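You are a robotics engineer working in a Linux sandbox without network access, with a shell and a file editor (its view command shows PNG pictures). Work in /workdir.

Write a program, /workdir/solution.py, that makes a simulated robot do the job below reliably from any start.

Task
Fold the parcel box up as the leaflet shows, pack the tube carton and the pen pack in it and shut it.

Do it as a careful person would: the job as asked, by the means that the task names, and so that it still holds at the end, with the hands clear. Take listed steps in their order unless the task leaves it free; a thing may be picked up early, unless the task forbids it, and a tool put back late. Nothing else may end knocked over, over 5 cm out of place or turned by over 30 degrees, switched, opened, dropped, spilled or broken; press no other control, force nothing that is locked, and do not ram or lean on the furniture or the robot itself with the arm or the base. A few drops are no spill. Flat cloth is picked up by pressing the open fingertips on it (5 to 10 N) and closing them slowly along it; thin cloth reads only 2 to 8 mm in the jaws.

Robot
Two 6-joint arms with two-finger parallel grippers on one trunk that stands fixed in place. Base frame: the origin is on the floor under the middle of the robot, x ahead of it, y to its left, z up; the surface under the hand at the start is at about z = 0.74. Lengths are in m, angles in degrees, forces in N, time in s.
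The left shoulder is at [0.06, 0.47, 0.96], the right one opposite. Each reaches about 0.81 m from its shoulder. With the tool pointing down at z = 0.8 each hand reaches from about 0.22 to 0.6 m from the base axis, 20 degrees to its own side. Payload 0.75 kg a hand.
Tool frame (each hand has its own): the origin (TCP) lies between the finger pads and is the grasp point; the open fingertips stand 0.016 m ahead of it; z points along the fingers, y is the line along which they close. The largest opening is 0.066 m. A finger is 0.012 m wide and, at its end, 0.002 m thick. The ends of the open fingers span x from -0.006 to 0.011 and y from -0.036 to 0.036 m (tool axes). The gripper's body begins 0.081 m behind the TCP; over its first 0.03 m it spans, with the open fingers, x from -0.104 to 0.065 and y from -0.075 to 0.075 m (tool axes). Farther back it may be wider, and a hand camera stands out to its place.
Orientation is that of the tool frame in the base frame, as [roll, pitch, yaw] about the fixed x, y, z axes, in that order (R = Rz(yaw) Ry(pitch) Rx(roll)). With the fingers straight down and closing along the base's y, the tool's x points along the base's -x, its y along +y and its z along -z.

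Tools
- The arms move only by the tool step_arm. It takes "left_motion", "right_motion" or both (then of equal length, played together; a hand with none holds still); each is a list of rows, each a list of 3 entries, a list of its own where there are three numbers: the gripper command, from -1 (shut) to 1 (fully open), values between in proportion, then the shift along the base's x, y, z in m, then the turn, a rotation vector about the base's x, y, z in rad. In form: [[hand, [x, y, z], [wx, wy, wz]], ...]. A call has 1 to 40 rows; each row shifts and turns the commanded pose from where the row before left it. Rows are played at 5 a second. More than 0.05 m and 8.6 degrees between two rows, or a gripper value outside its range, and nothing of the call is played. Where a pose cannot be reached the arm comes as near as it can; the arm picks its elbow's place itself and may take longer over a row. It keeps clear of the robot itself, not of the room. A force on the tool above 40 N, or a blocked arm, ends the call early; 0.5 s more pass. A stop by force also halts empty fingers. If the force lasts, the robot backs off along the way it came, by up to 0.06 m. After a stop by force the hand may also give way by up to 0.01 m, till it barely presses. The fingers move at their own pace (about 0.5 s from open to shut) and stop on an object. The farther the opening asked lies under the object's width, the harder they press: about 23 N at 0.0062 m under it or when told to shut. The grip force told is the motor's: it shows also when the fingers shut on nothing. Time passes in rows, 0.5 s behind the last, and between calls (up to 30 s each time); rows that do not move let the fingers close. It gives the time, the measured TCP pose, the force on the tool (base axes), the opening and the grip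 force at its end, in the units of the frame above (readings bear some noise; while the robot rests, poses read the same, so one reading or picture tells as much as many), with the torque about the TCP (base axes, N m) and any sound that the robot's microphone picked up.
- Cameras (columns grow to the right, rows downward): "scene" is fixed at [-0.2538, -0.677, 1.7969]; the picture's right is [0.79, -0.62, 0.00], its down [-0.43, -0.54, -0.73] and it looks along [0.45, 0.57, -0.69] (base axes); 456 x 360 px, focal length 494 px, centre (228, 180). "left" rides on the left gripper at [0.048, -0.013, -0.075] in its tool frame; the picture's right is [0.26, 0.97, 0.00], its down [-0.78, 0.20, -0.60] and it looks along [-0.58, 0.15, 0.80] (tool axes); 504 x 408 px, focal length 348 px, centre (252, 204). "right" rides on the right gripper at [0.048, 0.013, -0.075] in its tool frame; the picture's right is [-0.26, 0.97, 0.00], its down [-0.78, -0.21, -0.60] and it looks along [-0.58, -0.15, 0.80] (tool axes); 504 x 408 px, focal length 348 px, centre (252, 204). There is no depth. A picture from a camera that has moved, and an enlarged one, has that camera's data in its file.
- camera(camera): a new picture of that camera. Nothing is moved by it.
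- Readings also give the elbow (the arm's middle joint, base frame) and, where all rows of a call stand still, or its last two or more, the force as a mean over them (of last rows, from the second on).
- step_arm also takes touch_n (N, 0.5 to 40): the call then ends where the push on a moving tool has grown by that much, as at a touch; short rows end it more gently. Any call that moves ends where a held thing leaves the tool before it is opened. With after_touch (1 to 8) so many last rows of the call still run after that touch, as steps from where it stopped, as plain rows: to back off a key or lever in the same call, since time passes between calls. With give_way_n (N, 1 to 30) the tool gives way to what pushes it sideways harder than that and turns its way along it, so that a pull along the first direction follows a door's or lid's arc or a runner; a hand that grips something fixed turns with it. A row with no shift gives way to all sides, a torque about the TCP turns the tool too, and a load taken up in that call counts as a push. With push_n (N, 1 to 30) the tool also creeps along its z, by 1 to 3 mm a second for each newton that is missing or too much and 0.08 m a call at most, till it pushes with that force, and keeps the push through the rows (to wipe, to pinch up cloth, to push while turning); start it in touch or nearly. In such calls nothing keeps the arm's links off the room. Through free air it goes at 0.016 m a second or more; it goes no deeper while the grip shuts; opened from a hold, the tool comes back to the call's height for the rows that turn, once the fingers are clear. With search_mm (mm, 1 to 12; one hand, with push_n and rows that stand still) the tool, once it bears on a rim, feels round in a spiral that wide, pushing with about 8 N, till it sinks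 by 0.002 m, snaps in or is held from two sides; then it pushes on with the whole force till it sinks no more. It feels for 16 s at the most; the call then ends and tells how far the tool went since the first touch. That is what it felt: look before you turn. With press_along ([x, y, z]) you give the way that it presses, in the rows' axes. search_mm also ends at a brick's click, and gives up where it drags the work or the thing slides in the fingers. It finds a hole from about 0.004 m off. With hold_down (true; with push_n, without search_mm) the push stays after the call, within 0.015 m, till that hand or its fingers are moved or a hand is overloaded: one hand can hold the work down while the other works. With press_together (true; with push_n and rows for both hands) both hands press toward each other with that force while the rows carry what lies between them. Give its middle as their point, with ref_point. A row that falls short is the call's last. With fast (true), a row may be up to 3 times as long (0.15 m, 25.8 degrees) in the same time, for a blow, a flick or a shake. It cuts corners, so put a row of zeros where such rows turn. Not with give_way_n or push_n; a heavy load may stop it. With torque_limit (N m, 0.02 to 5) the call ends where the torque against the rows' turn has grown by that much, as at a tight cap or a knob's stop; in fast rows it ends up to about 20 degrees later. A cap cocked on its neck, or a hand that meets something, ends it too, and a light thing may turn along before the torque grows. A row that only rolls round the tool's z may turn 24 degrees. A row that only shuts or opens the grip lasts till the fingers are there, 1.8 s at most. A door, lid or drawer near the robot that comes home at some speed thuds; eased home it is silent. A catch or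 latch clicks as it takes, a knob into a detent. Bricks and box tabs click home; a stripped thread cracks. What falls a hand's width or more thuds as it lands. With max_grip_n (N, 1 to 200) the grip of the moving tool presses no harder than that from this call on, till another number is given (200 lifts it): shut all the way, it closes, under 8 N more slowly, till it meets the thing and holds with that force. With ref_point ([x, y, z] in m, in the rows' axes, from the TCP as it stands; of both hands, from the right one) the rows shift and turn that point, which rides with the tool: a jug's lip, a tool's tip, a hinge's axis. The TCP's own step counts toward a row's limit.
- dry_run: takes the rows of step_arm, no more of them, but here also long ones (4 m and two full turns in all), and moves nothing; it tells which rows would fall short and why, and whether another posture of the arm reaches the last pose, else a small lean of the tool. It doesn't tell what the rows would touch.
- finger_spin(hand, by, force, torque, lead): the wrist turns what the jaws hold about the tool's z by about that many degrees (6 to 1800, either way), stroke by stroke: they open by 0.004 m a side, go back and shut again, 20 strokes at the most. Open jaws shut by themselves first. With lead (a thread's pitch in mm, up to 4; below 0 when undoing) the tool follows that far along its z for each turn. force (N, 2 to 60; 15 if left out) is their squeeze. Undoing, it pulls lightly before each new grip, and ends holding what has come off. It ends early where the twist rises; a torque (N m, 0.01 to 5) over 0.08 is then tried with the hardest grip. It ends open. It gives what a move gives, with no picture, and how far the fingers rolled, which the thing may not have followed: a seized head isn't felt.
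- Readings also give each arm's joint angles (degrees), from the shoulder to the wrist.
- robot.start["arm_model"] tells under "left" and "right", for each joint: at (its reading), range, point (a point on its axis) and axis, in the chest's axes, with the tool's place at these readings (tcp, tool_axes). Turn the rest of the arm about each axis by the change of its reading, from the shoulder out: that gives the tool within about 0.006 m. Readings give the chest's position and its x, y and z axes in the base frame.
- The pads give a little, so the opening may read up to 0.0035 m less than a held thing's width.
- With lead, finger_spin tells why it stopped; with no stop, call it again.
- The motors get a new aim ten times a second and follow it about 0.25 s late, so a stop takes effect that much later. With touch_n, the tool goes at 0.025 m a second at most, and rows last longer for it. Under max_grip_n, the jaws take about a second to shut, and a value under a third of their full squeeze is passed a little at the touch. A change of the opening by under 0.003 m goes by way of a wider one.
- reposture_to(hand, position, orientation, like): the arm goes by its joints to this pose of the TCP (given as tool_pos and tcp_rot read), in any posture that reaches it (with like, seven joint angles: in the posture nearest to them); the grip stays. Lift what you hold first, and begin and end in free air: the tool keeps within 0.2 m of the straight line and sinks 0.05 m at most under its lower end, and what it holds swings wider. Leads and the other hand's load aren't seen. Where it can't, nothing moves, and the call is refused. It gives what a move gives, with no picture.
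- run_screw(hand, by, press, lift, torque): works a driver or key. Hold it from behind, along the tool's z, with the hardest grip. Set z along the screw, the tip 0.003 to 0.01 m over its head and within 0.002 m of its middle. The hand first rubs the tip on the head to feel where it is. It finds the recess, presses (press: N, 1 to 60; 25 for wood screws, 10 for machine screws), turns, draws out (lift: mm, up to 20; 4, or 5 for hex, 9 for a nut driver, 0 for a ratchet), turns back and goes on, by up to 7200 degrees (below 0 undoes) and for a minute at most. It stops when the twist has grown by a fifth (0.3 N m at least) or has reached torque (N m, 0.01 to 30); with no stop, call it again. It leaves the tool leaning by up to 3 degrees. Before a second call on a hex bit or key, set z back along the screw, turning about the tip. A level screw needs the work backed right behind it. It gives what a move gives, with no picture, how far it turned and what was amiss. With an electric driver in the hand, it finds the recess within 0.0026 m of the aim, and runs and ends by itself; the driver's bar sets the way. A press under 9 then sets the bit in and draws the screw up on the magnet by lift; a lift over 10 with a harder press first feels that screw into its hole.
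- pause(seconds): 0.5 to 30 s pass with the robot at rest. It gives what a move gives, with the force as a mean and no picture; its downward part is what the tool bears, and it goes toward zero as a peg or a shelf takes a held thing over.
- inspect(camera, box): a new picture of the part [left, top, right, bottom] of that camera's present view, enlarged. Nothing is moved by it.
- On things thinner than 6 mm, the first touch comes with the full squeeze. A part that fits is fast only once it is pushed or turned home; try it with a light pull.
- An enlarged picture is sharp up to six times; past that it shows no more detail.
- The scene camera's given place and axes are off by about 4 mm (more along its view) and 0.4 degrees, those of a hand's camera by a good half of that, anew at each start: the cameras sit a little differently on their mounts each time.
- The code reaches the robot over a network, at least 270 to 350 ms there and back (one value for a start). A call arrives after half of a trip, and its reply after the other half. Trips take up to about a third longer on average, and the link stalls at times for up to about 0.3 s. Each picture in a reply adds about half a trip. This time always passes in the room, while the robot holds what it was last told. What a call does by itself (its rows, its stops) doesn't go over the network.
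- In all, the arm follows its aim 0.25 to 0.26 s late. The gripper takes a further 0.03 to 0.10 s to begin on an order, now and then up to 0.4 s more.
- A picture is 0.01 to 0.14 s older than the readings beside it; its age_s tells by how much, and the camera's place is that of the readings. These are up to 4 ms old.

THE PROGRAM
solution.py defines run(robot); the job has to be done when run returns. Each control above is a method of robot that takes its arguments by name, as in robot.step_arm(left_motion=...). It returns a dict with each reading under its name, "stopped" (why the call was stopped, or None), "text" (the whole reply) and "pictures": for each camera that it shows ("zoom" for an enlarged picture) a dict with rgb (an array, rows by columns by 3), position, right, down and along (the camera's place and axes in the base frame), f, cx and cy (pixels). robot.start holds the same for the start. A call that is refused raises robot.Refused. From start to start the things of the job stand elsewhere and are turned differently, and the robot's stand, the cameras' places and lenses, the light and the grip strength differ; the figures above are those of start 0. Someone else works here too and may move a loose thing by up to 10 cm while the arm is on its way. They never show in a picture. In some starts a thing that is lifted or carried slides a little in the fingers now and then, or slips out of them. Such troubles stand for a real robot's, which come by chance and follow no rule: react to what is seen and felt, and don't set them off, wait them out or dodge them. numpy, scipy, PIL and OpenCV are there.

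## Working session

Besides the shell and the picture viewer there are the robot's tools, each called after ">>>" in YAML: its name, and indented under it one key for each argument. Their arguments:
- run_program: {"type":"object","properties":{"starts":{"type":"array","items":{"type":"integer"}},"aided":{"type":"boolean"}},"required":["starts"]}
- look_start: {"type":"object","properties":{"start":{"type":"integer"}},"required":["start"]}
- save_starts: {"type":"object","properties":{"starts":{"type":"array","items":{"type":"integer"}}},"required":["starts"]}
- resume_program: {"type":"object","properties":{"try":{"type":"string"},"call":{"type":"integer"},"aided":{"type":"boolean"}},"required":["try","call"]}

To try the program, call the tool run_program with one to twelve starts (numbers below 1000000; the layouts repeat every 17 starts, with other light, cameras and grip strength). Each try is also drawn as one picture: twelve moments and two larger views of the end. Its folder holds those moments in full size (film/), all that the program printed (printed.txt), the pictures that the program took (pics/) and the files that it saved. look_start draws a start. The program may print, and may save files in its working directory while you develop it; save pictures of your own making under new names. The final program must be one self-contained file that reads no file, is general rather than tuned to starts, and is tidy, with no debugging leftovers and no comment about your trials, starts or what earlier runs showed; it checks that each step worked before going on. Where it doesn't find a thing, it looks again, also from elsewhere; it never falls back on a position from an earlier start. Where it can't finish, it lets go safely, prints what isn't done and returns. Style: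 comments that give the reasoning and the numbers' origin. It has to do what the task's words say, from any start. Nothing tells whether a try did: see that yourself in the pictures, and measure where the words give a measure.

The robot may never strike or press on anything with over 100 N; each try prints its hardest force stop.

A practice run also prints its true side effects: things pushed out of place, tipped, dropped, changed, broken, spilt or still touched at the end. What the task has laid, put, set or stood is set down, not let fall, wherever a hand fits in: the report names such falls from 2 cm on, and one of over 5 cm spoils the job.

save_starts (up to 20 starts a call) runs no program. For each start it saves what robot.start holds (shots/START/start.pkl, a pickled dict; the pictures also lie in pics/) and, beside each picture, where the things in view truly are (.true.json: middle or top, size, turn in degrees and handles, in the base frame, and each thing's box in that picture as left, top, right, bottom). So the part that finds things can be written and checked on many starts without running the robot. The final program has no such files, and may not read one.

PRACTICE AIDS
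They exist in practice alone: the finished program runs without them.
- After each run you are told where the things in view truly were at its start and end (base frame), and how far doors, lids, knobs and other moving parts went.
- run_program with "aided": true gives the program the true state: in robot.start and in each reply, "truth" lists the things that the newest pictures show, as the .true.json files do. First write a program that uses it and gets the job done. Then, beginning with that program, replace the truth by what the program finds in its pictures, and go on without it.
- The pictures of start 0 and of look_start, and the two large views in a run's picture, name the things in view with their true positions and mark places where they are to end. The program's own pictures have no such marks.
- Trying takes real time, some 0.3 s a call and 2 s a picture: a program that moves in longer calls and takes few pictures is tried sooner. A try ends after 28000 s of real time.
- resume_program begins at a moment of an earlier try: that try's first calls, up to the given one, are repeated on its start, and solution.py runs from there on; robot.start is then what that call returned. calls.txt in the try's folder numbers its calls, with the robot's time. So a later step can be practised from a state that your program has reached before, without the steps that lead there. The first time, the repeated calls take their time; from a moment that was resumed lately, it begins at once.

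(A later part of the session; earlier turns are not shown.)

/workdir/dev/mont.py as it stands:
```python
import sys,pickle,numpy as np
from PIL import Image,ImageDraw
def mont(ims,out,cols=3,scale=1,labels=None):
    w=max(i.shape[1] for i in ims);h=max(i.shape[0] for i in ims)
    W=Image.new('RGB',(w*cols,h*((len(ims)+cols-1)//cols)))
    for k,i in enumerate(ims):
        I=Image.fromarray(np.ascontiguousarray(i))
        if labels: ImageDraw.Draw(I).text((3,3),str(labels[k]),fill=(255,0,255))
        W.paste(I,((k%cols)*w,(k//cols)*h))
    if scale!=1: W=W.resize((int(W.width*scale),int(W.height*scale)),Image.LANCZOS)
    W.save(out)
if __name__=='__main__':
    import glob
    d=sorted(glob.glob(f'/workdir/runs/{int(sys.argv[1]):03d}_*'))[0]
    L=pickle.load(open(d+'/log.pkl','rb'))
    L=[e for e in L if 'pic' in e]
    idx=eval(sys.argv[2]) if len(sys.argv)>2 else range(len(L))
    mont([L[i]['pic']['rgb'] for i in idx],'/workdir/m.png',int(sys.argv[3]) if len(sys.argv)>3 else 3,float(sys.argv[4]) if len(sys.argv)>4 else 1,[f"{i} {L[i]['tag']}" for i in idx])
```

```bash
cd /workdir; cp -r src src_v74; python3 mkfinal.py; wc -l final.py; cat src/head.py; cat src/sight.py
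```

```text
never used: [] set()
1896 lines
1895 final.py
"""Fold the parcel box as its leaflet shows, pack the tube carton and the pen pack in it, and shut it.

The hand cameras find the flat blank, and both arms are calibrated on its outline.
Then the leaflet's steps follow: sides up, four ears in, front wall up and rolled
over the ears till its tabs click, back wall up, wings and flap folded, lid shut.
After each step a model of the box is fitted to new pictures. That tells where the
box now lies and whether the step worked; if it did not, the step is done again.

The sizes and colours of the blank, the packs and the fingers were measured in the
cameras' pictures; the forces and the spring-back on the card itself. Places for
the box and leans of the hands follow from the arms' reach and the grippers' bulk.
"""


# ---------------------------------------------------------------------------
# Seeing
# ---------------------------------------------------------------------------

CARD_TINT = 0.22    # (red - blue) / (red + blue) of the card; the table has 0
CARD_HUE = 0.6      # (green - blue) / (red - blue) of the card; yellow has 0.8, red 0
TABLE_COLOUR, CARD_COLOUR = np.float32([0.9, 0.9, 0.9]), np.float32([0.82, 0.68, 0.49])
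BRUSH = np.ones((7, 7), np.uint8)


def sample(image, pixels):
    """The image's values at the pixels; nan outside it."""
    pixels = np.asarray(pixels, np.float32)
    values = cv2.remap(image, pixels.reshape(-1, pixels.shape[-2], 2), None, cv2.INTER_LINEAR, borderValue=math.nan)
    return values.reshape(pixels.shape[:-1] + image.shape[2:])


def camera_axes(picture):
    return Rotation.from_matrix(np.stack([picture[k] for k in ("right", "down", "along")], 1)).as_matrix()


def table_grey(views):
    """The table's colour in a camera's pictures: the commonest tint there that is nearly grey."""
    spots = grid(np.arange(0.3, 0.55, 0.005), np.arange(-0.5, 0.5, 0.005), [TABLE])
    rgb = np.vstack([sample(view.rgb * view.arm.grey * view.open[..., None], view.project(spots)) for view in views])
    rgb = rgb[rgb.min(1) > 0]
    tint = np.log(rgb[:, 0] / rgb[:, 2])
    counts, bounds = np.histogram(tint, 25, (-0.25, 0.25))
    grey = np.median(rgb[np.abs(tint - bounds[counts.argmax()] - 0.01) < 0.03], 0)
    return grey / grey.mean()


def grid(xs, ys, zs):
    return np.stack(np.meshgrid(xs, ys, zs), -1).reshape(-1, 3)


class View:
    """A picture of a hand camera: where it was taken, what is card in it and what the hands hide."""

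    def __init__(self, arm, picture, edge):
        self.arm, self.q, self.picture = arm, arm.q.copy(), picture
        self.read_p, self.read_R = np.array(picture["position"]), camera_axes(picture)
        self.f, self.centre = picture["f"], np.array([picture["cx"], picture["cy"]]) - 0.5
        self.develop(edge)

    def develop(self, edge):
        rgb = cv2.GaussianBlur((self.picture["rgb"] / self.arm.grey).astype(np.float32), (0, 0), 0.7)
        # The exposure changes; table and card are about equally light and fill most of a picture.
        self.rgb = rgb / np.float32(np.percentile(rgb.mean(2), 75))
        red, green, blue = cv2.split(self.rgb)
        self.light = (red + green + blue) / 3
        self.tint = (red - blue) / np.maximum(red + blue, 1.1) / CARD_TINT
        # The hands are black: under half as light as the table, and not tinted like shaded card.
        dark = ((self.light < 0.5) & (self.tint < 0.35)).astype(np.uint8)
        hidden = cv2.dilate(cv2.morphologyEx(dark, cv2.MORPH_OPEN, BRUSH), BRUSH)
        self.open = np.where(hidden, np.nan, 1).astype(np.float32)
        card = (np.abs(self.tint - 1.3) < 0.9) & (np.abs(green - blue - CARD_HUE * (red - blue)) < 0.17 * (red - blue))
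        self.vote = np.where(hidden, 0, 2 * card - 1).astype(np.float32)    # card 1, hidden 0, anything else -1
        self.tint *= self.open
        # Cut edges are dark and standing panels shaded: that shows them against the card behind them.
        contrast = cv2.morphologyEx(self.light, cv2.MORPH_GRADIENT, np.ones((5, 5), np.uint8))
        self.contrast = np.clip(contrast / 0.3, 0, 1) * self.open
        # The floor may have the card's colour: beyond the table's edge, that counts for nothing.
        p, R = self.pose()
        rows, columns = np.indices(card.shape)
        rays = np.dstack([(np.dstack([columns, rows]) - self.centre) / self.f, np.ones(card.shape)]) @ R.T
        self.vote[card & ((edge - p[0]) * -rays[..., 2] > (p[2] - TABLE) * rays[..., 0])] = 0

    def pose(self, errors=None):
        """The camera's true position and axes, given the arm's six joint offsets and six mounting errors."""
        errors = np.r_[self.arm.offsets, self.arm.mount] if errors is None else errors
        p0, R0 = forward(self.arm.name, self.q)
        p1, R1 = forward(self.arm.name, self.q + errors[:6])
        R = R1 @ R0.T @ self.read_R
        return p1 + R1 @ R0.T @ (self.read_p - p0) + R @ errors[6:9], R @ turn(errors[9:])

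    def project(self, points, pose=None):
        p, R = pose or self.pose()
        ahead = (points - p) @ R
        return self.centre + self.f * ahead[..., :2] / np.maximum(ahead[..., 2:], 0.005)

    def outline(self, faces, pose):
        """Which pixels a body made of these polygons covers."""
        mask = np.zeros(self.light.shape, np.uint8)
        for face in faces:
            cv2.fillPoly(mask, [np.clip(self.project(face, pose) * 8, -4e4, 4e4).round().astype(np.int32)], 1, shift=3)
        return mask.astype(np.float32)


class Slab:
    """A flat prism: a panel of the box, or a pack. Lengths in mm."""

    def __init__(self, outline, heights, spacing=5.0):
        self.corners = np.array([np.c_[outline, np.zeros(len(outline)) + z] for z in heights])
        sides = np.roll(self.corners, -1, 1) - self.corners
        lengths = np.linalg.norm(sides[0], axis=1)
        # Samples along the edges of both faces, each a pair of points 1 mm apart.
        samples = []
        for i, length in enumerate(lengths):
            count = int(length / spacing + 0.2)
            samples += [self.corners[:, i, None] + sides[:, i, None] * ((k + 0.5) / count + np.c_[[0, 1]] / length)
                        for k in range(count)]
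        self.edges = np.stack(samples, 1)
        self.cut = np.zeros(len(samples), bool)     # which of them lie on a cut edge rather than a crease

    def depth_of(self, points):
        """How far points lie inside the outline."""
        outline = self.corners[0, :, :2].astype(np.float32)
        return np.array([cv2.pointPolygonTest(outline, (float(u), float(v)), True) for u, v in points[:, :2]])


SLABS = {name: Slab(panel[3], (0, CARD)) for name, panel in PANELS.items()}
for _slab in SLABS.values():
    _slab.cut = np.all([other.depth_of(_slab.edges[0, :, 0]) < -0.3
                        for other in SLABS.values() if other is not _slab], 0)


class Body:
    """Slabs placed in the base frame, given as (slab, R, t): a slab's point X is at R X + t."""

    def __init__(self, parts):
        self.parts = parts
        # Indexed by the face (lower or upper), the sample, and its two points.
        self.edges = np.concatenate([slab.edges @ R.T + t for slab, R, t in parts], 1)
        self.cut = np.concatenate([slab.cut for slab, _, _ in parts])

    @classmethod
    def of(cls, box, panels=PANELS):
        origin, axes = box.at(0, 0, 0), box.axes / 1000
        return cls([(SLABS[name], axes @ R, origin + axes @ t) for name in panels for R, t in [box.frame(name)]])

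    def faces(self):
        for slab, R, t in self.parts:
            low, high = slab.corners @ R.T + t
            yield from [low, high] + [np.array([low[i - 1], low[i], high[i], high[i - 1]]) for i in range(len(low))]


def find_edges(view, pose, body, feature, reach):
    """Match the samples on a body's outline to where `feature` falls from 1 to 0 in the picture.

    Gives the samples' indices, their outward normals in the picture and where
    along these the edge lies (nan where none was found), in pixels.
    """
    pixels = view.project(body.edges, pose)
    at, way = pixels[:, :, 0], pixels[:, :, 1] - pixels[:, :, 0]
    normal = way[..., ::-1] * [1, -1] / (np.linalg.norm(way, axis=-1, keepdims=True) + 1e-9)
    mask = view.outline(body.faces(), pose)
    left, right = sample(mask, at + 1.5 * normal), sample(mask, at - 1.5 * normal)
    normal *= np.sign(right - left)[..., None]
    clear = np.isfinite(sample(feature, at + 3 * normal) + sample(feature, at - 3 * normal))
    outer = (np.abs(left - right) > 0.9) & clear & (sample(mask, at + 5 * normal) == 0)
    index = np.flatnonzero(outer.any(0))
    face = outer[:, index].argmax(0)
    normal = normal[face, index]
    # Where a dark cut edge is in sight, the card's colour ends halfway across it.
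    lower, upper = body.edges[:, index, 0]
    which = np.array([face, np.where(body.cut[index], ((pose[0] - upper) * (upper - lower)).sum(1) > 0, face)]), index
    if not len(index):
        return which, normal, np.zeros(0)
    at = at[which].mean(0)
    steps = np.arange(-reach - 2, reach + 2.1, 0.5)
    line = at[:, None] + normal[:, None] * steps[:, None]
    values = np.clip(sample(feature, line), -0.2, 1.2)
    fall = np.nan_to_num(values[:, :-6] - values[:, 6:])
    best = (np.minimum(fall, 0.6) + 0.2 * fall) * np.exp(-0.7 * (steps[3:-3] / reach) ** 2)
    rows, best = np.arange(len(index))[:, None], best.argmax(1)[:, None]
    near = np.clip(best + np.arange(-4, 5), 0, fall.shape[1] - 1)
    weights = np.maximum(fall[rows, near], 0) ** 3 + 1e-9
    found = (weights * steps[3:-3][near]).sum(1) / weights.sum(1)
    return which, normal, np.where(fall[rows, best][:, 0] > 0.35, (at * normal).sum(1) + found, np.nan)


class Fit:
    """Moves a model till its outline lies on the edges in the pictures.

    `model(x)` gives a Body and the camera pose for each view; x starts at zero
    and is held there by its standard deviations `spread`.
    """

    def __init__(self, views, features, model, spread, reaches=(24, 24, 16, 10, 6, 4, 3)):
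        self.x, prior = np.zeros(len(spread)), np.diag(1 / np.square(spread))
        for reach in reaches:
            body, poses = model(self.x)
            matches = [find_edges(view, pose, body, feature, reach)
                       for view, pose, feature in zip(views, poses, features)]

            def misses(x):
                body, poses = model(x)
                points = body.edges[:, :, 0]
                return np.concatenate([(view.project(points[which].mean(0), pose) * normal).sum(1) - found
                                       for view, pose, (which, normal, found) in zip(views, poses, matches)])

            miss, start = misses(self.x), self.x
            slope = np.stack([misses(self.x + step) - miss for step in np.diag(spread) * 1e-3], 1) / spread * 1e3
            slope, first, scale = slope[~np.isnan(miss)], miss[~np.isnan(miss)], max(reach / 4, 0.8)
            for _ in range(8):
                left = first + slope @ (self.x - start)
                # Neighbouring samples err alike, so each counts as a ninth.
                weight = 1 / (1 + (left / scale) ** 2) ** 2 / (3 * scale) ** 2
                self.information = slope.T @ (slope * weight[:, None])
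                self.x = self.x - np.linalg.solve(self.information + prior, slope.T @ (weight * left) + prior @ self.x)
        self.doubt = np.sqrt(np.diag(np.linalg.inv(self.information + prior)))
        self.matched = int((np.abs(left) < 1.5).sum())
        self.share = self.matched / max(len(miss), 1)


def search(views, box, places):
    """Of the given (x, y, heading), those where the box covers card and has bare table round it, best first."""
    body, origin, axes = Body.of(box), box.at(0, 0, 0), box.axes
    spots = grid(np.arange(-120, 121, 24), np.arange(-300, 181, 24), [CARD / 2])
    inside = (np.vstack([spots[slab.depth_of(spots) > 0] @ R.T + t for slab, R, t in body.parts]) - origin) @ axes
    shadow = np.zeros((200, 200), np.uint8)       # the footprint, at 5 mm a pixel
    for face in body.faces():
        cv2.fillPoly(shadow, [(((face - origin) @ axes)[:, :2] * 200 + 100).astype(np.int32)], 1)
    rim = max(cv2.findContours(cv2.dilate(shadow, BRUSH), cv2.RETR_EXTERNAL, cv2.CHAIN_APPROX_NONE)[0], key=len)[::4, 0]
    points = np.vstack([inside, np.c_[(rim - 100) / 200, np.zeros(len(rim))]]).astype(np.float32)
    weights = np.r_[np.full(len(inside), 1 / len(inside)), np.full(len(rim), -1 / len(rim))]
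    maps = [cv2.blur(view.vote, (9, 9)) for view in views]
    scores = np.zeros(len(places))
    for heading in np.unique(places[:, 2]):
        rows = places[:, 2] == heading
        there = points @ Box(0, 0, heading).axes.T + np.c_[places[rows, :2], np.full(rows.sum(), TABLE)][:, None]
        for view, image in zip(views, maps):
            scores[rows] += np.nan_to_num(sample(image, view.project(there))) @ weights
    return places[np.argsort(-scores)]


def from_above(view, xs, ys, height):
    """The picture laid on a level plane `height` above the table: rows along x, columns along y."""
    spots = np.stack(np.meshgrid(xs, ys, [TABLE + height], indexing="ij"), -1)[:, :, 0]
    pixels = view.project(spots)
    return sample(view.rgb, pixels), sample(view.open, pixels)


def lines_across(views, xs, ys):
    """For each x, how strongly the colour changes there all along y: high at the table's edge."""
    changes = []
    for view in views:
        rgb = from_above(view, xs, ys, 0)[0]
        changes.append(np.abs(np.roll(rgb, 2, 0) - np.roll(rgb, -2, 0)).sum(2))
    changes = np.hstack(changes)
    changes[[0, 1, -2, -1]] = np.nan
    return np.array([np.median(row[np.isfinite(row)]) if np.isfinite(row).sum() > 40 else 0 for row in changes])


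class Pack:
    """A thing to be packed: its size in mm, its print, and where it was seen last.

    The print is a list of rectangles (x0, x1, y0, y1) with their colour relative to the table's.
    """

    def __init__(self, name, size, colour, patches):
        self.name, self.size = name, np.array(size) / 1000
        self.patches = [((-size[0] / 2, size[0] / 2, -size[1] / 2, size[1] / 2), colour)] + patches
        self.centre, self.yaw = None, None

    def corners(self):
        return grid([-0.5, 0.5], [-0.5, 0.5], [0]) * self.size @ rot_z(self.yaw).T + np.r_[self.centre, TABLE]

    def painted(self, yaw, step, ground=TABLE_COLOUR):
        """The pack from above on a plain ground, at `step` metres a pixel, and a mask that is 10 mm wider."""
        half = round((np.linalg.norm(self.size[:2]) / 2 + 0.01) / step)
        across = np.arange(-half, half + 1) * step * 1000
        x = across[:, None] * math.cos(yaw) + across * math.sin(yaw)
        y = across * math.cos(yaw) - across[:, None] * math.sin(yaw)
        image = np.full(x.shape + (3,), ground, np.float32)
        for (x0, x1, y0, y1), colour in self.patches:
            depth = np.minimum(np.minimum(x - x0, x1 - x), np.minimum(y - y0, y1 - y))
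            image += np.clip(depth / max(step * 1000, 1.5) + 0.5, 0, 1)[..., None] * (colour - image)
        return image, np.float32((np.abs(x) < 500 * self.size[0] + 10) & (np.abs(y) < 500 * self.size[1] + 10))

    def match(self, views, centre, reach, yaws, step, in_box):
        """The best match of the print within `reach` (x, y) of `centre`: its score up to 1, place and yaw."""
        floor, ground = (CARD / 1000, CARD_COLOUR) if in_box else (0, TABLE_COLOUR)
        rim = len(self.painted(0, step)[0]) // 2
        xs, ys = (middle + step * np.arange(-n - rim, n + rim + 1)
                  for middle, n in zip(centre, (np.array(reach) / step).astype(int)))
        layers = [from_above(view, xs, ys, floor + self.size[2]) for view in views]
        seen = sum(np.nan_to_num(clear) for _, clear in layers)
        total = sum(np.nan_to_num(rgb * clear[..., None]) for rgb, clear in layers)
        image = (total + 0.01 * ground) / (seen[..., None] + 0.01)      # what no picture shows counts as ground
        # Shadows and glare change the lightness, so the hues count twice as much.
        weigh = np.float32(np.eye(3) - 1 / 6)
        # A faint grain keeps blank parts from matching anything.
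        image = np.float32(image @ weigh + 0.02 * (np.indices(seen.shape).sum(0) % 2)[..., None])
        best = (-1, centre, 0)
        for yaw in yaws:
            template, mask = self.painted(yaw, step, ground)
            scores = cv2.matchTemplate(image, template @ weigh, cv2.TM_CCOEFF_NORMED, mask=mask)
            i, j = np.unravel_index(scores.argmax(), scores.shape)
            best = max(best, (scores[i, j], np.array([xs[i + rim], ys[j + rim]]), yaw), key=lambda each: each[0])
        return best

    def find(self, views, centre, reach, in_box=False):
        """Look for the pack in the pictures, and note where it lies if it is there."""
        _, centre, yaw = self.match(views, centre, reach, np.radians(np.arange(0, 360, 8)), 0.003, in_box)
        score, centre, yaw = self.match(views, centre, (0.008, 0.008), yaw + np.radians(range(-8, 9)), 0.0008, in_box)
        self.score = score  # dev
        found = score > 0.46        # between what other things score (0.4) and a pack under glare (0.5)
        if found:
            self.centre, self.yaw = centre, yaw
        return found


def packs():
    """The tube carton and the pen pack, with their prints as the cameras show them."""
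    yellow, red, blue = (1.3, 1.2, 0.2), (1.2, 0.3, 0.28), (0.3, 0.38, 1.05)
    return [Pack("tube carton", (85, 55, 19), (1.3, 1.3, 1.3),
                 [((-35.5, -13.5, -22, -8), yellow), ((-11, 11, -22, -8), red), ((13.5, 35.5, -22, -8), blue)]),
            Pack("pen pack", (142, 40, 18), red,
                 [((17, 64, 6.5, 13), (0.3, 0.25, 0.25)), ((17, 64, -3.2, 3.2), yellow),
                  ((17, 64, -13, -6.5), (0.55, 0.6, 1.2)), ((-62, -7, 0, 8), (1.25, 0.75, 0.7)),
                  ((-62, 5, -12, -8), (1.22, 0.55, 0.5))])]
```

```bash
cd /workdir; cat src/calib.py; cat mkfinal.py; grep -nE "tell|# dev|print\(|truth|open\(|pickle|trial|earlier|run [0-9]|start [0-9]" final.py; awk 'length>120' final.py | wc -l; python3 -m pyflakes final.py 2>&1 | head
```

```text
# The last 22 mm of a finger as the hand cameras show it: its outline in the tool's x and -z,
# and how far its inner and its outer face lie from the pad's plane there, in mm.
FINGER = Slab([(-1.55, -16), (8.15, -16), (14.15, 14), (-12.1, 14)], ([0, 0, 3, 3], [2.45, 2.45, 15.9, 15.9]), 0.7)
FINGER.edges = FINGER.edges[:, FINGER.edges[0, :, 0, 1] < 6]
FINGER.cut = FINGER.cut[:FINGER.edges.shape[1]]
OPEN_FINGERS = Body([(FINGER, np.array([[1, 0, 0], [0, 0, s], [0, -1, 0]]) / 1000, np.array([0, s * WIDEST / 2, 0]))
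                     for s in (1, -1)])
OFFSET_SPREAD = np.radians([0.8, 0.5, 0.5, 1.5, 1.5, 3])     # how far the joints read wrong
SURE = 0.85         # the share of a model's outline that lies on edges when the model is right
PLATFORM = 0.17     # up to this x, the robot's own platform hides the floor
# Pictures for the calibration, with leans and rolls like those of the work, so that each joint's offset
# shows: the hand's lean, the side of its camera, the distance, and how far from the blank's middle it looks.
CALIBRATION = (((20, 10), (-1, 0), 0.24, 190), ((0, 0), (0, 1), 0.2, 160), ((-20, 0), (0, 1), 0.2, 160),
               ((0, 45), (0, 1), 0.33, 160), ((20, 30), (1, 1), 0.33, 160), ((0, 45), (0, -1), 0.26, 160),
               ((0, 45), (-1, 0), 0.22, 200))


class Eyes:
    """The hand cameras, and how the arms that carry them read wrong."""

    def __init__(self, rig):
        self.rig, self.sightings, self.mounts = rig, [], {}
        self.edge = 0.0     # x of the table's near edge

    def views(self, *arms):
        return [View(arm, self.rig.picture(arm.name), self.edge) for arm in arms or self.rig.arms.values()]

    def vantage(self, arm, aim, lean, camera, distance):
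        """A waypoint from which the camera has `aim` in the free upper part of its picture.

        `lean` (degrees) and `camera` are given ahead and toward the arm's own side.
        """
        own = np.array([1, np.sign(SHOULDER[arm.name][1]), 1])
        R = tool_axes(-own * np.r_[np.tan(np.radians(lean)), 1], own * np.r_[camera, 0])
        ray = R @ arm.camera_R @ unit([0, -0.33, 1])
        return Way(arm.reachable(aim - ray * distance + R @ ([0, 0, TIP] - arm.camera_p), R), R, WIDEST)

    def check_mount(self, arm, views):
        """How the camera sits on its mount, from where the open fingers are in its pictures."""
        views = [view for view in views if view.arm is arm]
        spread = np.array([0.0015, 0.0015, 0.0027] + [0.0026] * 3)

        def model(x):
            return OPEN_FINGERS, [(arm.camera_p + arm.camera_R @ x[:3], arm.camera_R @ turn(x[3:]))] * len(views)

        fit = Fit(views, [(0.9 - view.light) / 0.55 for view in views], model, spread, (20, 20, 14, 10, 5, 3))
        # The finger's shape is good to 0.3 mm, however many pictures show it.
        doubt = np.linalg.inv(fit.information + np.diag(spread ** -2)) + np.diag([0.0003 ** 2] * 3 + [0] * 3)
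        self.mounts[arm] = fit.x, np.linalg.cholesky(np.linalg.inv(doubt)).T
        arm.mount = fit.x

    def sight(self, view, box, spread):
        """Where a camera stood relative to the flat blank, from the blank's outline in its picture."""
        (p, R), body = view.pose(), Body.of(box)
        fit = Fit([view], [view.tint], lambda x: (body, [(p + x[:3], turn(x[3:]) @ R)]),
                  np.repeat(spread, 3), (30, 30, 20, 20, 12, 8, 5, 3, 3))
        # The play in the joints leaves about 0.4 mm and 0.1 degrees that no offset explains.
        doubt = np.linalg.inv(fit.information + np.eye(6)) + np.diag(np.repeat([0.0004, 0.002], 3) ** 2)
        fit.view, fit.box, fit.pose = view, box.copy(), (p + fit.x[:3], turn(fit.x[3:]) @ R)
        fit.weight = np.linalg.cholesky(np.linalg.inv(doubt)).T
        return fit

    def calibrate(self, box):
        """Solve for the arms' errors and the blank's place that explain all sightings best."""
        arms = list(self.rig.arms.values())

        def misses(x):
            out = [(x[24:] - box.place) / 0.1]
            for arm, errors in zip(arms, x[:24].reshape(2, 12)):
                mount, weight = self.mounts[arm]
                out += [errors[:6] / OFFSET_SPREAD, weight @ (errors[6:] - mount)]
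            for fit in self.sightings:
                p, R = fit.view.pose(x[12 * arms.index(fit.view.arm):][:12])
                back = rot_z(fit.box.place[2] - x[26])
                p = back @ (p - np.r_[x[24:26], 0]) + np.r_[fit.box.place[:2], 0]
                out.append(fit.weight @ np.r_[p - fit.pose[0], turn_vector(back @ R @ fit.pose[1].T)])
            return np.concatenate(out)

        start = np.concatenate([np.r_[arm.offsets, arm.mount] for arm in arms] + [box.place])
        result = least_squares(misses, start, loss="soft_l1", f_scale=2, x_scale=0.01)
        for arm, errors in zip(arms, result.x[:24].reshape(2, 12)):
            arm.correct(errors[:6], errors[6:])
        box.place = result.x[24:]
        return np.linalg.norm(result.fun[27:].reshape(-1, 6), axis=1)

    def find_blank(self, views):
        """The flat blank, from survey pictures. Its two ends are much alike, so both ways round are tried."""
        anywhere = grid(np.arange(0.2, 0.6, 0.02), np.arange(-0.36, 0.37, 0.02), np.radians(np.arange(-175, 180, 10)))
        places, tries = search(views, Box(0, 0, 1), anywhere), []
        for place in places[0], places[np.cos(places[:, 2] - places[0, 2]) < 0][0]:
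            steps = np.linspace(-0.03, 0.03, 9)
            box = Box(*search(views, Box(*place), place + grid(steps, steps, 8 * steps))[0])
            fits = [self.sight(view, box, (0.02, 0.06)) for view in views]
            fits = [fit for fit in fits if fit.matched > 40 and fit.share > 0.7]
            tries.append((sum(fit.matched for fit in fits), box, fits))
        _, box, self.sightings = max(tries, key=lambda each: each[0])
        return box

    def survey(self, x, y, *arms):
        """Pictures from high up of the table round (x, y) on the left and (x, -y) on the right."""
        arms = arms or self.rig.arms.values()
        aims = {arm: np.array([x, math.copysign(y, SHOULDER[arm.name][1]), TABLE]) for arm in arms}
        self.rig.travel({arm: self.vantage(arm, aims[arm], (15, 0), (-1, 0), 0.42) for arm in arms}, 0.2, within=1)
        return self.views(*arms)

    def find_edge(self, views):
        """The table's near edge: the farthest line that runs all across the pictures."""
        xs = np.arange(0.12, 0.36, 0.0025)
        strength = lines_across(views, xs, np.arange(-0.45, 0.45, 0.005))
        self.edge = xs[strength > 0.3].max(initial=PLATFORM) - 0.005

    def overview(self):
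        """Find the flat blank from high up. Gives it and the pictures."""
        views = []
        for x, ys in (0.3, (0.4, 0.16)), (0.4, (0.3, 0.14)):
            for y in ys:
                views += self.survey(x, y)
            for arm in self.rig.arms.values():
                arm.grey = table_grey([view for view in views if view.arm is arm])
            for view in views:
                view.develop(self.edge)
            self.find_edge(views)
            for view in views:
                view.develop(self.edge)
            box = self.find_blank(views)
            if self.sightings:
                return box, views
        raise Trouble("the flat blank is not in sight")

    def start_up(self):
        """Find the blank and calibrate both arms on it. Gives the blank and the survey's pictures."""
        arms = self.rig.arms.values()
        for _ in range(3):
            box, views = self.overview()
            for arm in arms:
                self.check_mount(arm, views)
            misses = self.calibrate(box)
            for lean, camera, distance, reach in CALIBRATION:
                plans = {}
                for arm in arms:
                    aim = box.at(0, np.sign(SHOULDER[arm.name][1]) * box.flip * reach - 65, 0)
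                    way = self.vantage(arm, aim, lean, camera, distance)
                    way.point[0] = np.clip(way.point[0], 0.27, 0.47)    # between the robot's platform and the leaflet
                    if arm.can_take(way):
                        plans[arm] = way
                if plans:
                    self.rig.travel(plans, 0.1, within=1)
                    # A camera may still be 7 degrees off in a new posture; mostly it is under 2.
                    fits = [max((self.sight(view, box, spread) for spread in ((0.008, 0.025), (0.02, 0.07))),
                                key=lambda fit: fit.matched) for view in self.views(*plans)]
                    self.sightings += [fit for fit in fits if fit.matched > 25 and fit.share > 0.7]
                    misses = self.calibrate(box)
            print("calibration", len(misses), np.round(misses, 1), [np.degrees(arm.offsets).round(1) for arm in arms])  # dev
            # Sightings that are missing or disagree mean that the blank was moved meanwhile.
            if len(misses) >= 13 and misses.max() < 4:
                self.find_edge(views)       # only now do both cameras put it at the same place
                return box, views
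            for arm in arms:
                arm.correct(np.zeros(6), arm.mount)
        raise Trouble("the arms could not be calibrated on the blank")

    def fit_box(self, views, box, chains):
        """Fit the box's place and its angles to the pictures.

        `chains` are the panels, each group hinged one to the next, that have just been
        folded. A fold that failed is too far off for its edges to be matched, so these
        are first tried at all angles for where they cover the most card.
        """
        poses, tints = [view.pose() for view in views], [view.tint for view in views]

        def refine(box, spreads):
            def moved(x):
                other = box.copy()
                other.place = box.place + x[:3]
                other.angle.update({name: box.angle[name] + change for name, change in zip(spreads, x[3:])})
                return other

            spread = np.r_[0.008, 0.008, 0.04, list(spreads.values())]
            fit = Fit(views, tints, lambda x: (Body.of(moved(x)), poses), spread)
            fit.box, fit.doubts = moved(fit.x), dict(zip(spreads, fit.doubt[3:]))
            return fit

        def score(box, panels):
            """How much card the box covers, and how well the cut edges of these panels show."""
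            faces = list(Body.of(box).faces())
            total = sum((view.outline(faces, pose) * view.vote).sum() for view, pose in zip(views, poses))
            if panels:
                body = Body.of(box, panels)
                edges = body.edges[:, body.cut, 0].mean(0)
                total += 30 * sum(np.nansum(sample(contrast, view.project(edges, pose)))
                                  for view, pose, contrast in zip(views, poses, contrasts))
            return total

        meant = refine(box, {}).box
        # The tabs' slots would pass for the edges of ears.
        slots = [np.array([meant.at(s * u, v, CARD) for u, v in ((27, 66), (74, 66), (74, 83), (27, 83))])
                 for s in (-1, 1)]
        contrasts = [view.contrast * (1 - view.outline(slots, pose)) for view, pose in zip(views, poses)]
        scanned, folded = meant.copy(), sum(chains, ())
        for chain in chains:
            def scan(steps, panels):
                def tried(angles):
                    scanned.angle.update(zip(chain, angles))
                    return score(scanned, panels)

                tried(max(itertools.product(*steps), key=tried))

            if len(chain) == 1:
                scan([np.arange(-20, 111, 4)], chain)
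            else:
                # The first steps are too coarse for the cut edges to tell.
                coarse, fine = (15, np.arange(-16, 17, 4)) if len(chain) == 2 else (30, np.arange(-10, 11, 10))
                scan([np.arange(0, 91, coarse)] * len(chain), ())
                scan([scanned.angle[name] + fine for name in chain], chain)
        spreads = {name: 8 if name in folded else 3
                   for name, angle in box.angle.items() if abs(angle) > 1 or name in folded}
        fits = [refine(start, spreads) for start in ([meant, scanned] if chains else [meant])]
        return max(fits, key=lambda fit: score(fit.box, folded) + 15 * fit.matched + 100 * (fit is fits[0]))

    def locate(self, views, box, chains, reach=0.13):
        """The best fit of the box to the pictures: where it was, or else anywhere within `reach` and 40 degrees."""
        fit = self.fit_box(views, box, chains)
        if fit.share < SURE:
            moved, steps = box.copy(), np.arange(-reach, reach + 0.001, 0.01)
            moved.place = search(views, box, box.place + grid(steps, steps, np.radians(np.arange(-40, 41, 5))))[0]
            fit = max(fit, self.fit_box(views, moved, chains), key=lambda fit: fit.matched)
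        return fit
import re,ast,sys
parts=[open(f'/workdir/src/{n}.py').read().strip('\n') for n in 'head core box sight calib fold job'.split()]
s=parts[0]+'\n\n'+'\n\n\n'.join(parts[1:])+'\n'
s=s.replace('''        except Trouble as trouble:
            self.tell(''','''        except Trouble:
            self.tell(''')
s='\n'.join(l for l in s.split('\n') if not l.strip().startswith('self.tell(') and not l.rstrip().endswith('# dev'))
s=re.sub(r'\n{4,}','\n\n\n',s)
open('/workdir/final.py','w').write(s)
t=ast.parse(s)
# lint: long lines, unused locals, unused globals
for i,l in enumerate(s.split('\n'),1):
    if len(l)>120 or l!=l.rstrip(): print('long',i,len(l))
for f in ast.walk(t):
    if isinstance(f,ast.FunctionDef):
        st={n.id for n in ast.walk(f) if isinstance(n,ast.Name) and isinstance(n.ctx,ast.Store)}|{a.arg for a in f.args.args}
        ld={n.id for n in ast.walk(f) if isinstance(n,ast.Name) and isinstance(n.ctx,ast.Load)}
        if st-ld-{'_','self'}: print('unused in',f.name,st-ld-{'_','self'})
names=[n.name for n in ast.walk(t) if isinstance(n,(ast.FunctionDef,ast.ClassDef))]+[n.id for b in t.body if isinstance(b,ast.Assign) for n in ast.walk(b) if isinstance(n,ast.Name) and isinstance(n.ctx,ast.Store)]
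used={n.id for n in ast.walk(t) if isinstance(n,ast.Name) and isinstance(n.ctx,ast.Load)}|{n.attr for n in ast.walk(t) if isinstance(n,ast.Attribute) and isinstance(n.ctx,ast.Load)}
print('never used:',sorted(set(names)-used-{'__init__','run'}),{n.attr for n in ast.walk(t) if isinstance(n,ast.Attribute) and isinstance(n.ctx,ast.Store)}-used)
print(len(s.split('\n')),'lines')
6:After each step a model of the box is fitted to new pictures. That tells where the
1028:                # The first steps are too coarse for the cut edges to tell.
1495:            # The arms are soft sideways: the holder pushes back, and tells how far the box has slid all the same.
1629:        """A move that goes wrong ends with the hands clear; the look after it tells what is left to do."""
1645:        """Find the box anew, and tell whether its panels have the `least` angles.
1890:        print("The box is folded, packed and shut.")
1892:        print(f"Stopped: {trouble}. Not done: {'; '.join(name for name, _ in steps)}.")
0
python3.13: No module named pyflakes
```

```bash
cd /workdir; cp final.py final_v74.py; cp final.py solution.py; md5sum solution.py; ls runs | sed 's/.*start//' | sort -n | uniq | tail -5; ls shots | sort -n | tail -3; cat dev/v1.py
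```

```text
a23ccf5e37b88e6a8178b33521d6fd7f  solution.py
1081
1083
1084
1086
1087
34
35
36
"""verify unaided runs: python3 v1.py RUN -> m.png (packs in the box before shutting | last look | scene at end); call pattern"""
import sys,glob,numpy as np,re
from PIL import Image
from mont import mont
run=int(sys.argv[1]); ims=[];lab=[]
ds=sorted(glob.glob(f'/workdir/runs/{run:03d}_start*'))
if len(sys.argv)>2: ds=ds[eval('slice(%s)'%sys.argv[2])]
for d in ds:
    k=d.split('start')[-1]
    P=sorted(glob.glob(d+'/pics/*.png'),key=lambda p:int(p.split('/')[-1].split('_')[0]))
    L=[l.split() for l in open(d+'/calls.txt')]
    cams=[int(l[0]) for l in L if l[3]=='camera']
    pauses=[int(l[0]) for l in L if l[3]=='pause']
    after=len([c for c in cams if c>pauses[-1]])
    before=P[:len(P)-after][-2:]
    def red(p):
        a=np.array(Image.open(p).convert('RGB')).astype(float); return ((a[...,0]>1.9*a[...,1])&(a[...,0]>110)).sum()
    b=max(before,key=red)
    last=sorted(glob.glob(d+'/film/*.png'))[-1]
    sc=Image.open(last).convert('RGB'); w,h=sc.size
    sc=sc.crop((int(w*.38),int(h*.28),int(w*.78),int(h*.68))).resize((336,272),Image.LANCZOS)
    ims+=[np.array(Image.open(b).convert('RGB').resize((336,272))),np.array(sc)]; lab+=[k+' before',k+' end']
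    print(k,len(L),'calls; pauses at',pauses,'pictures after the last pause',after)
mont(ims,'/workdir/m.png',4,1,lab)
```

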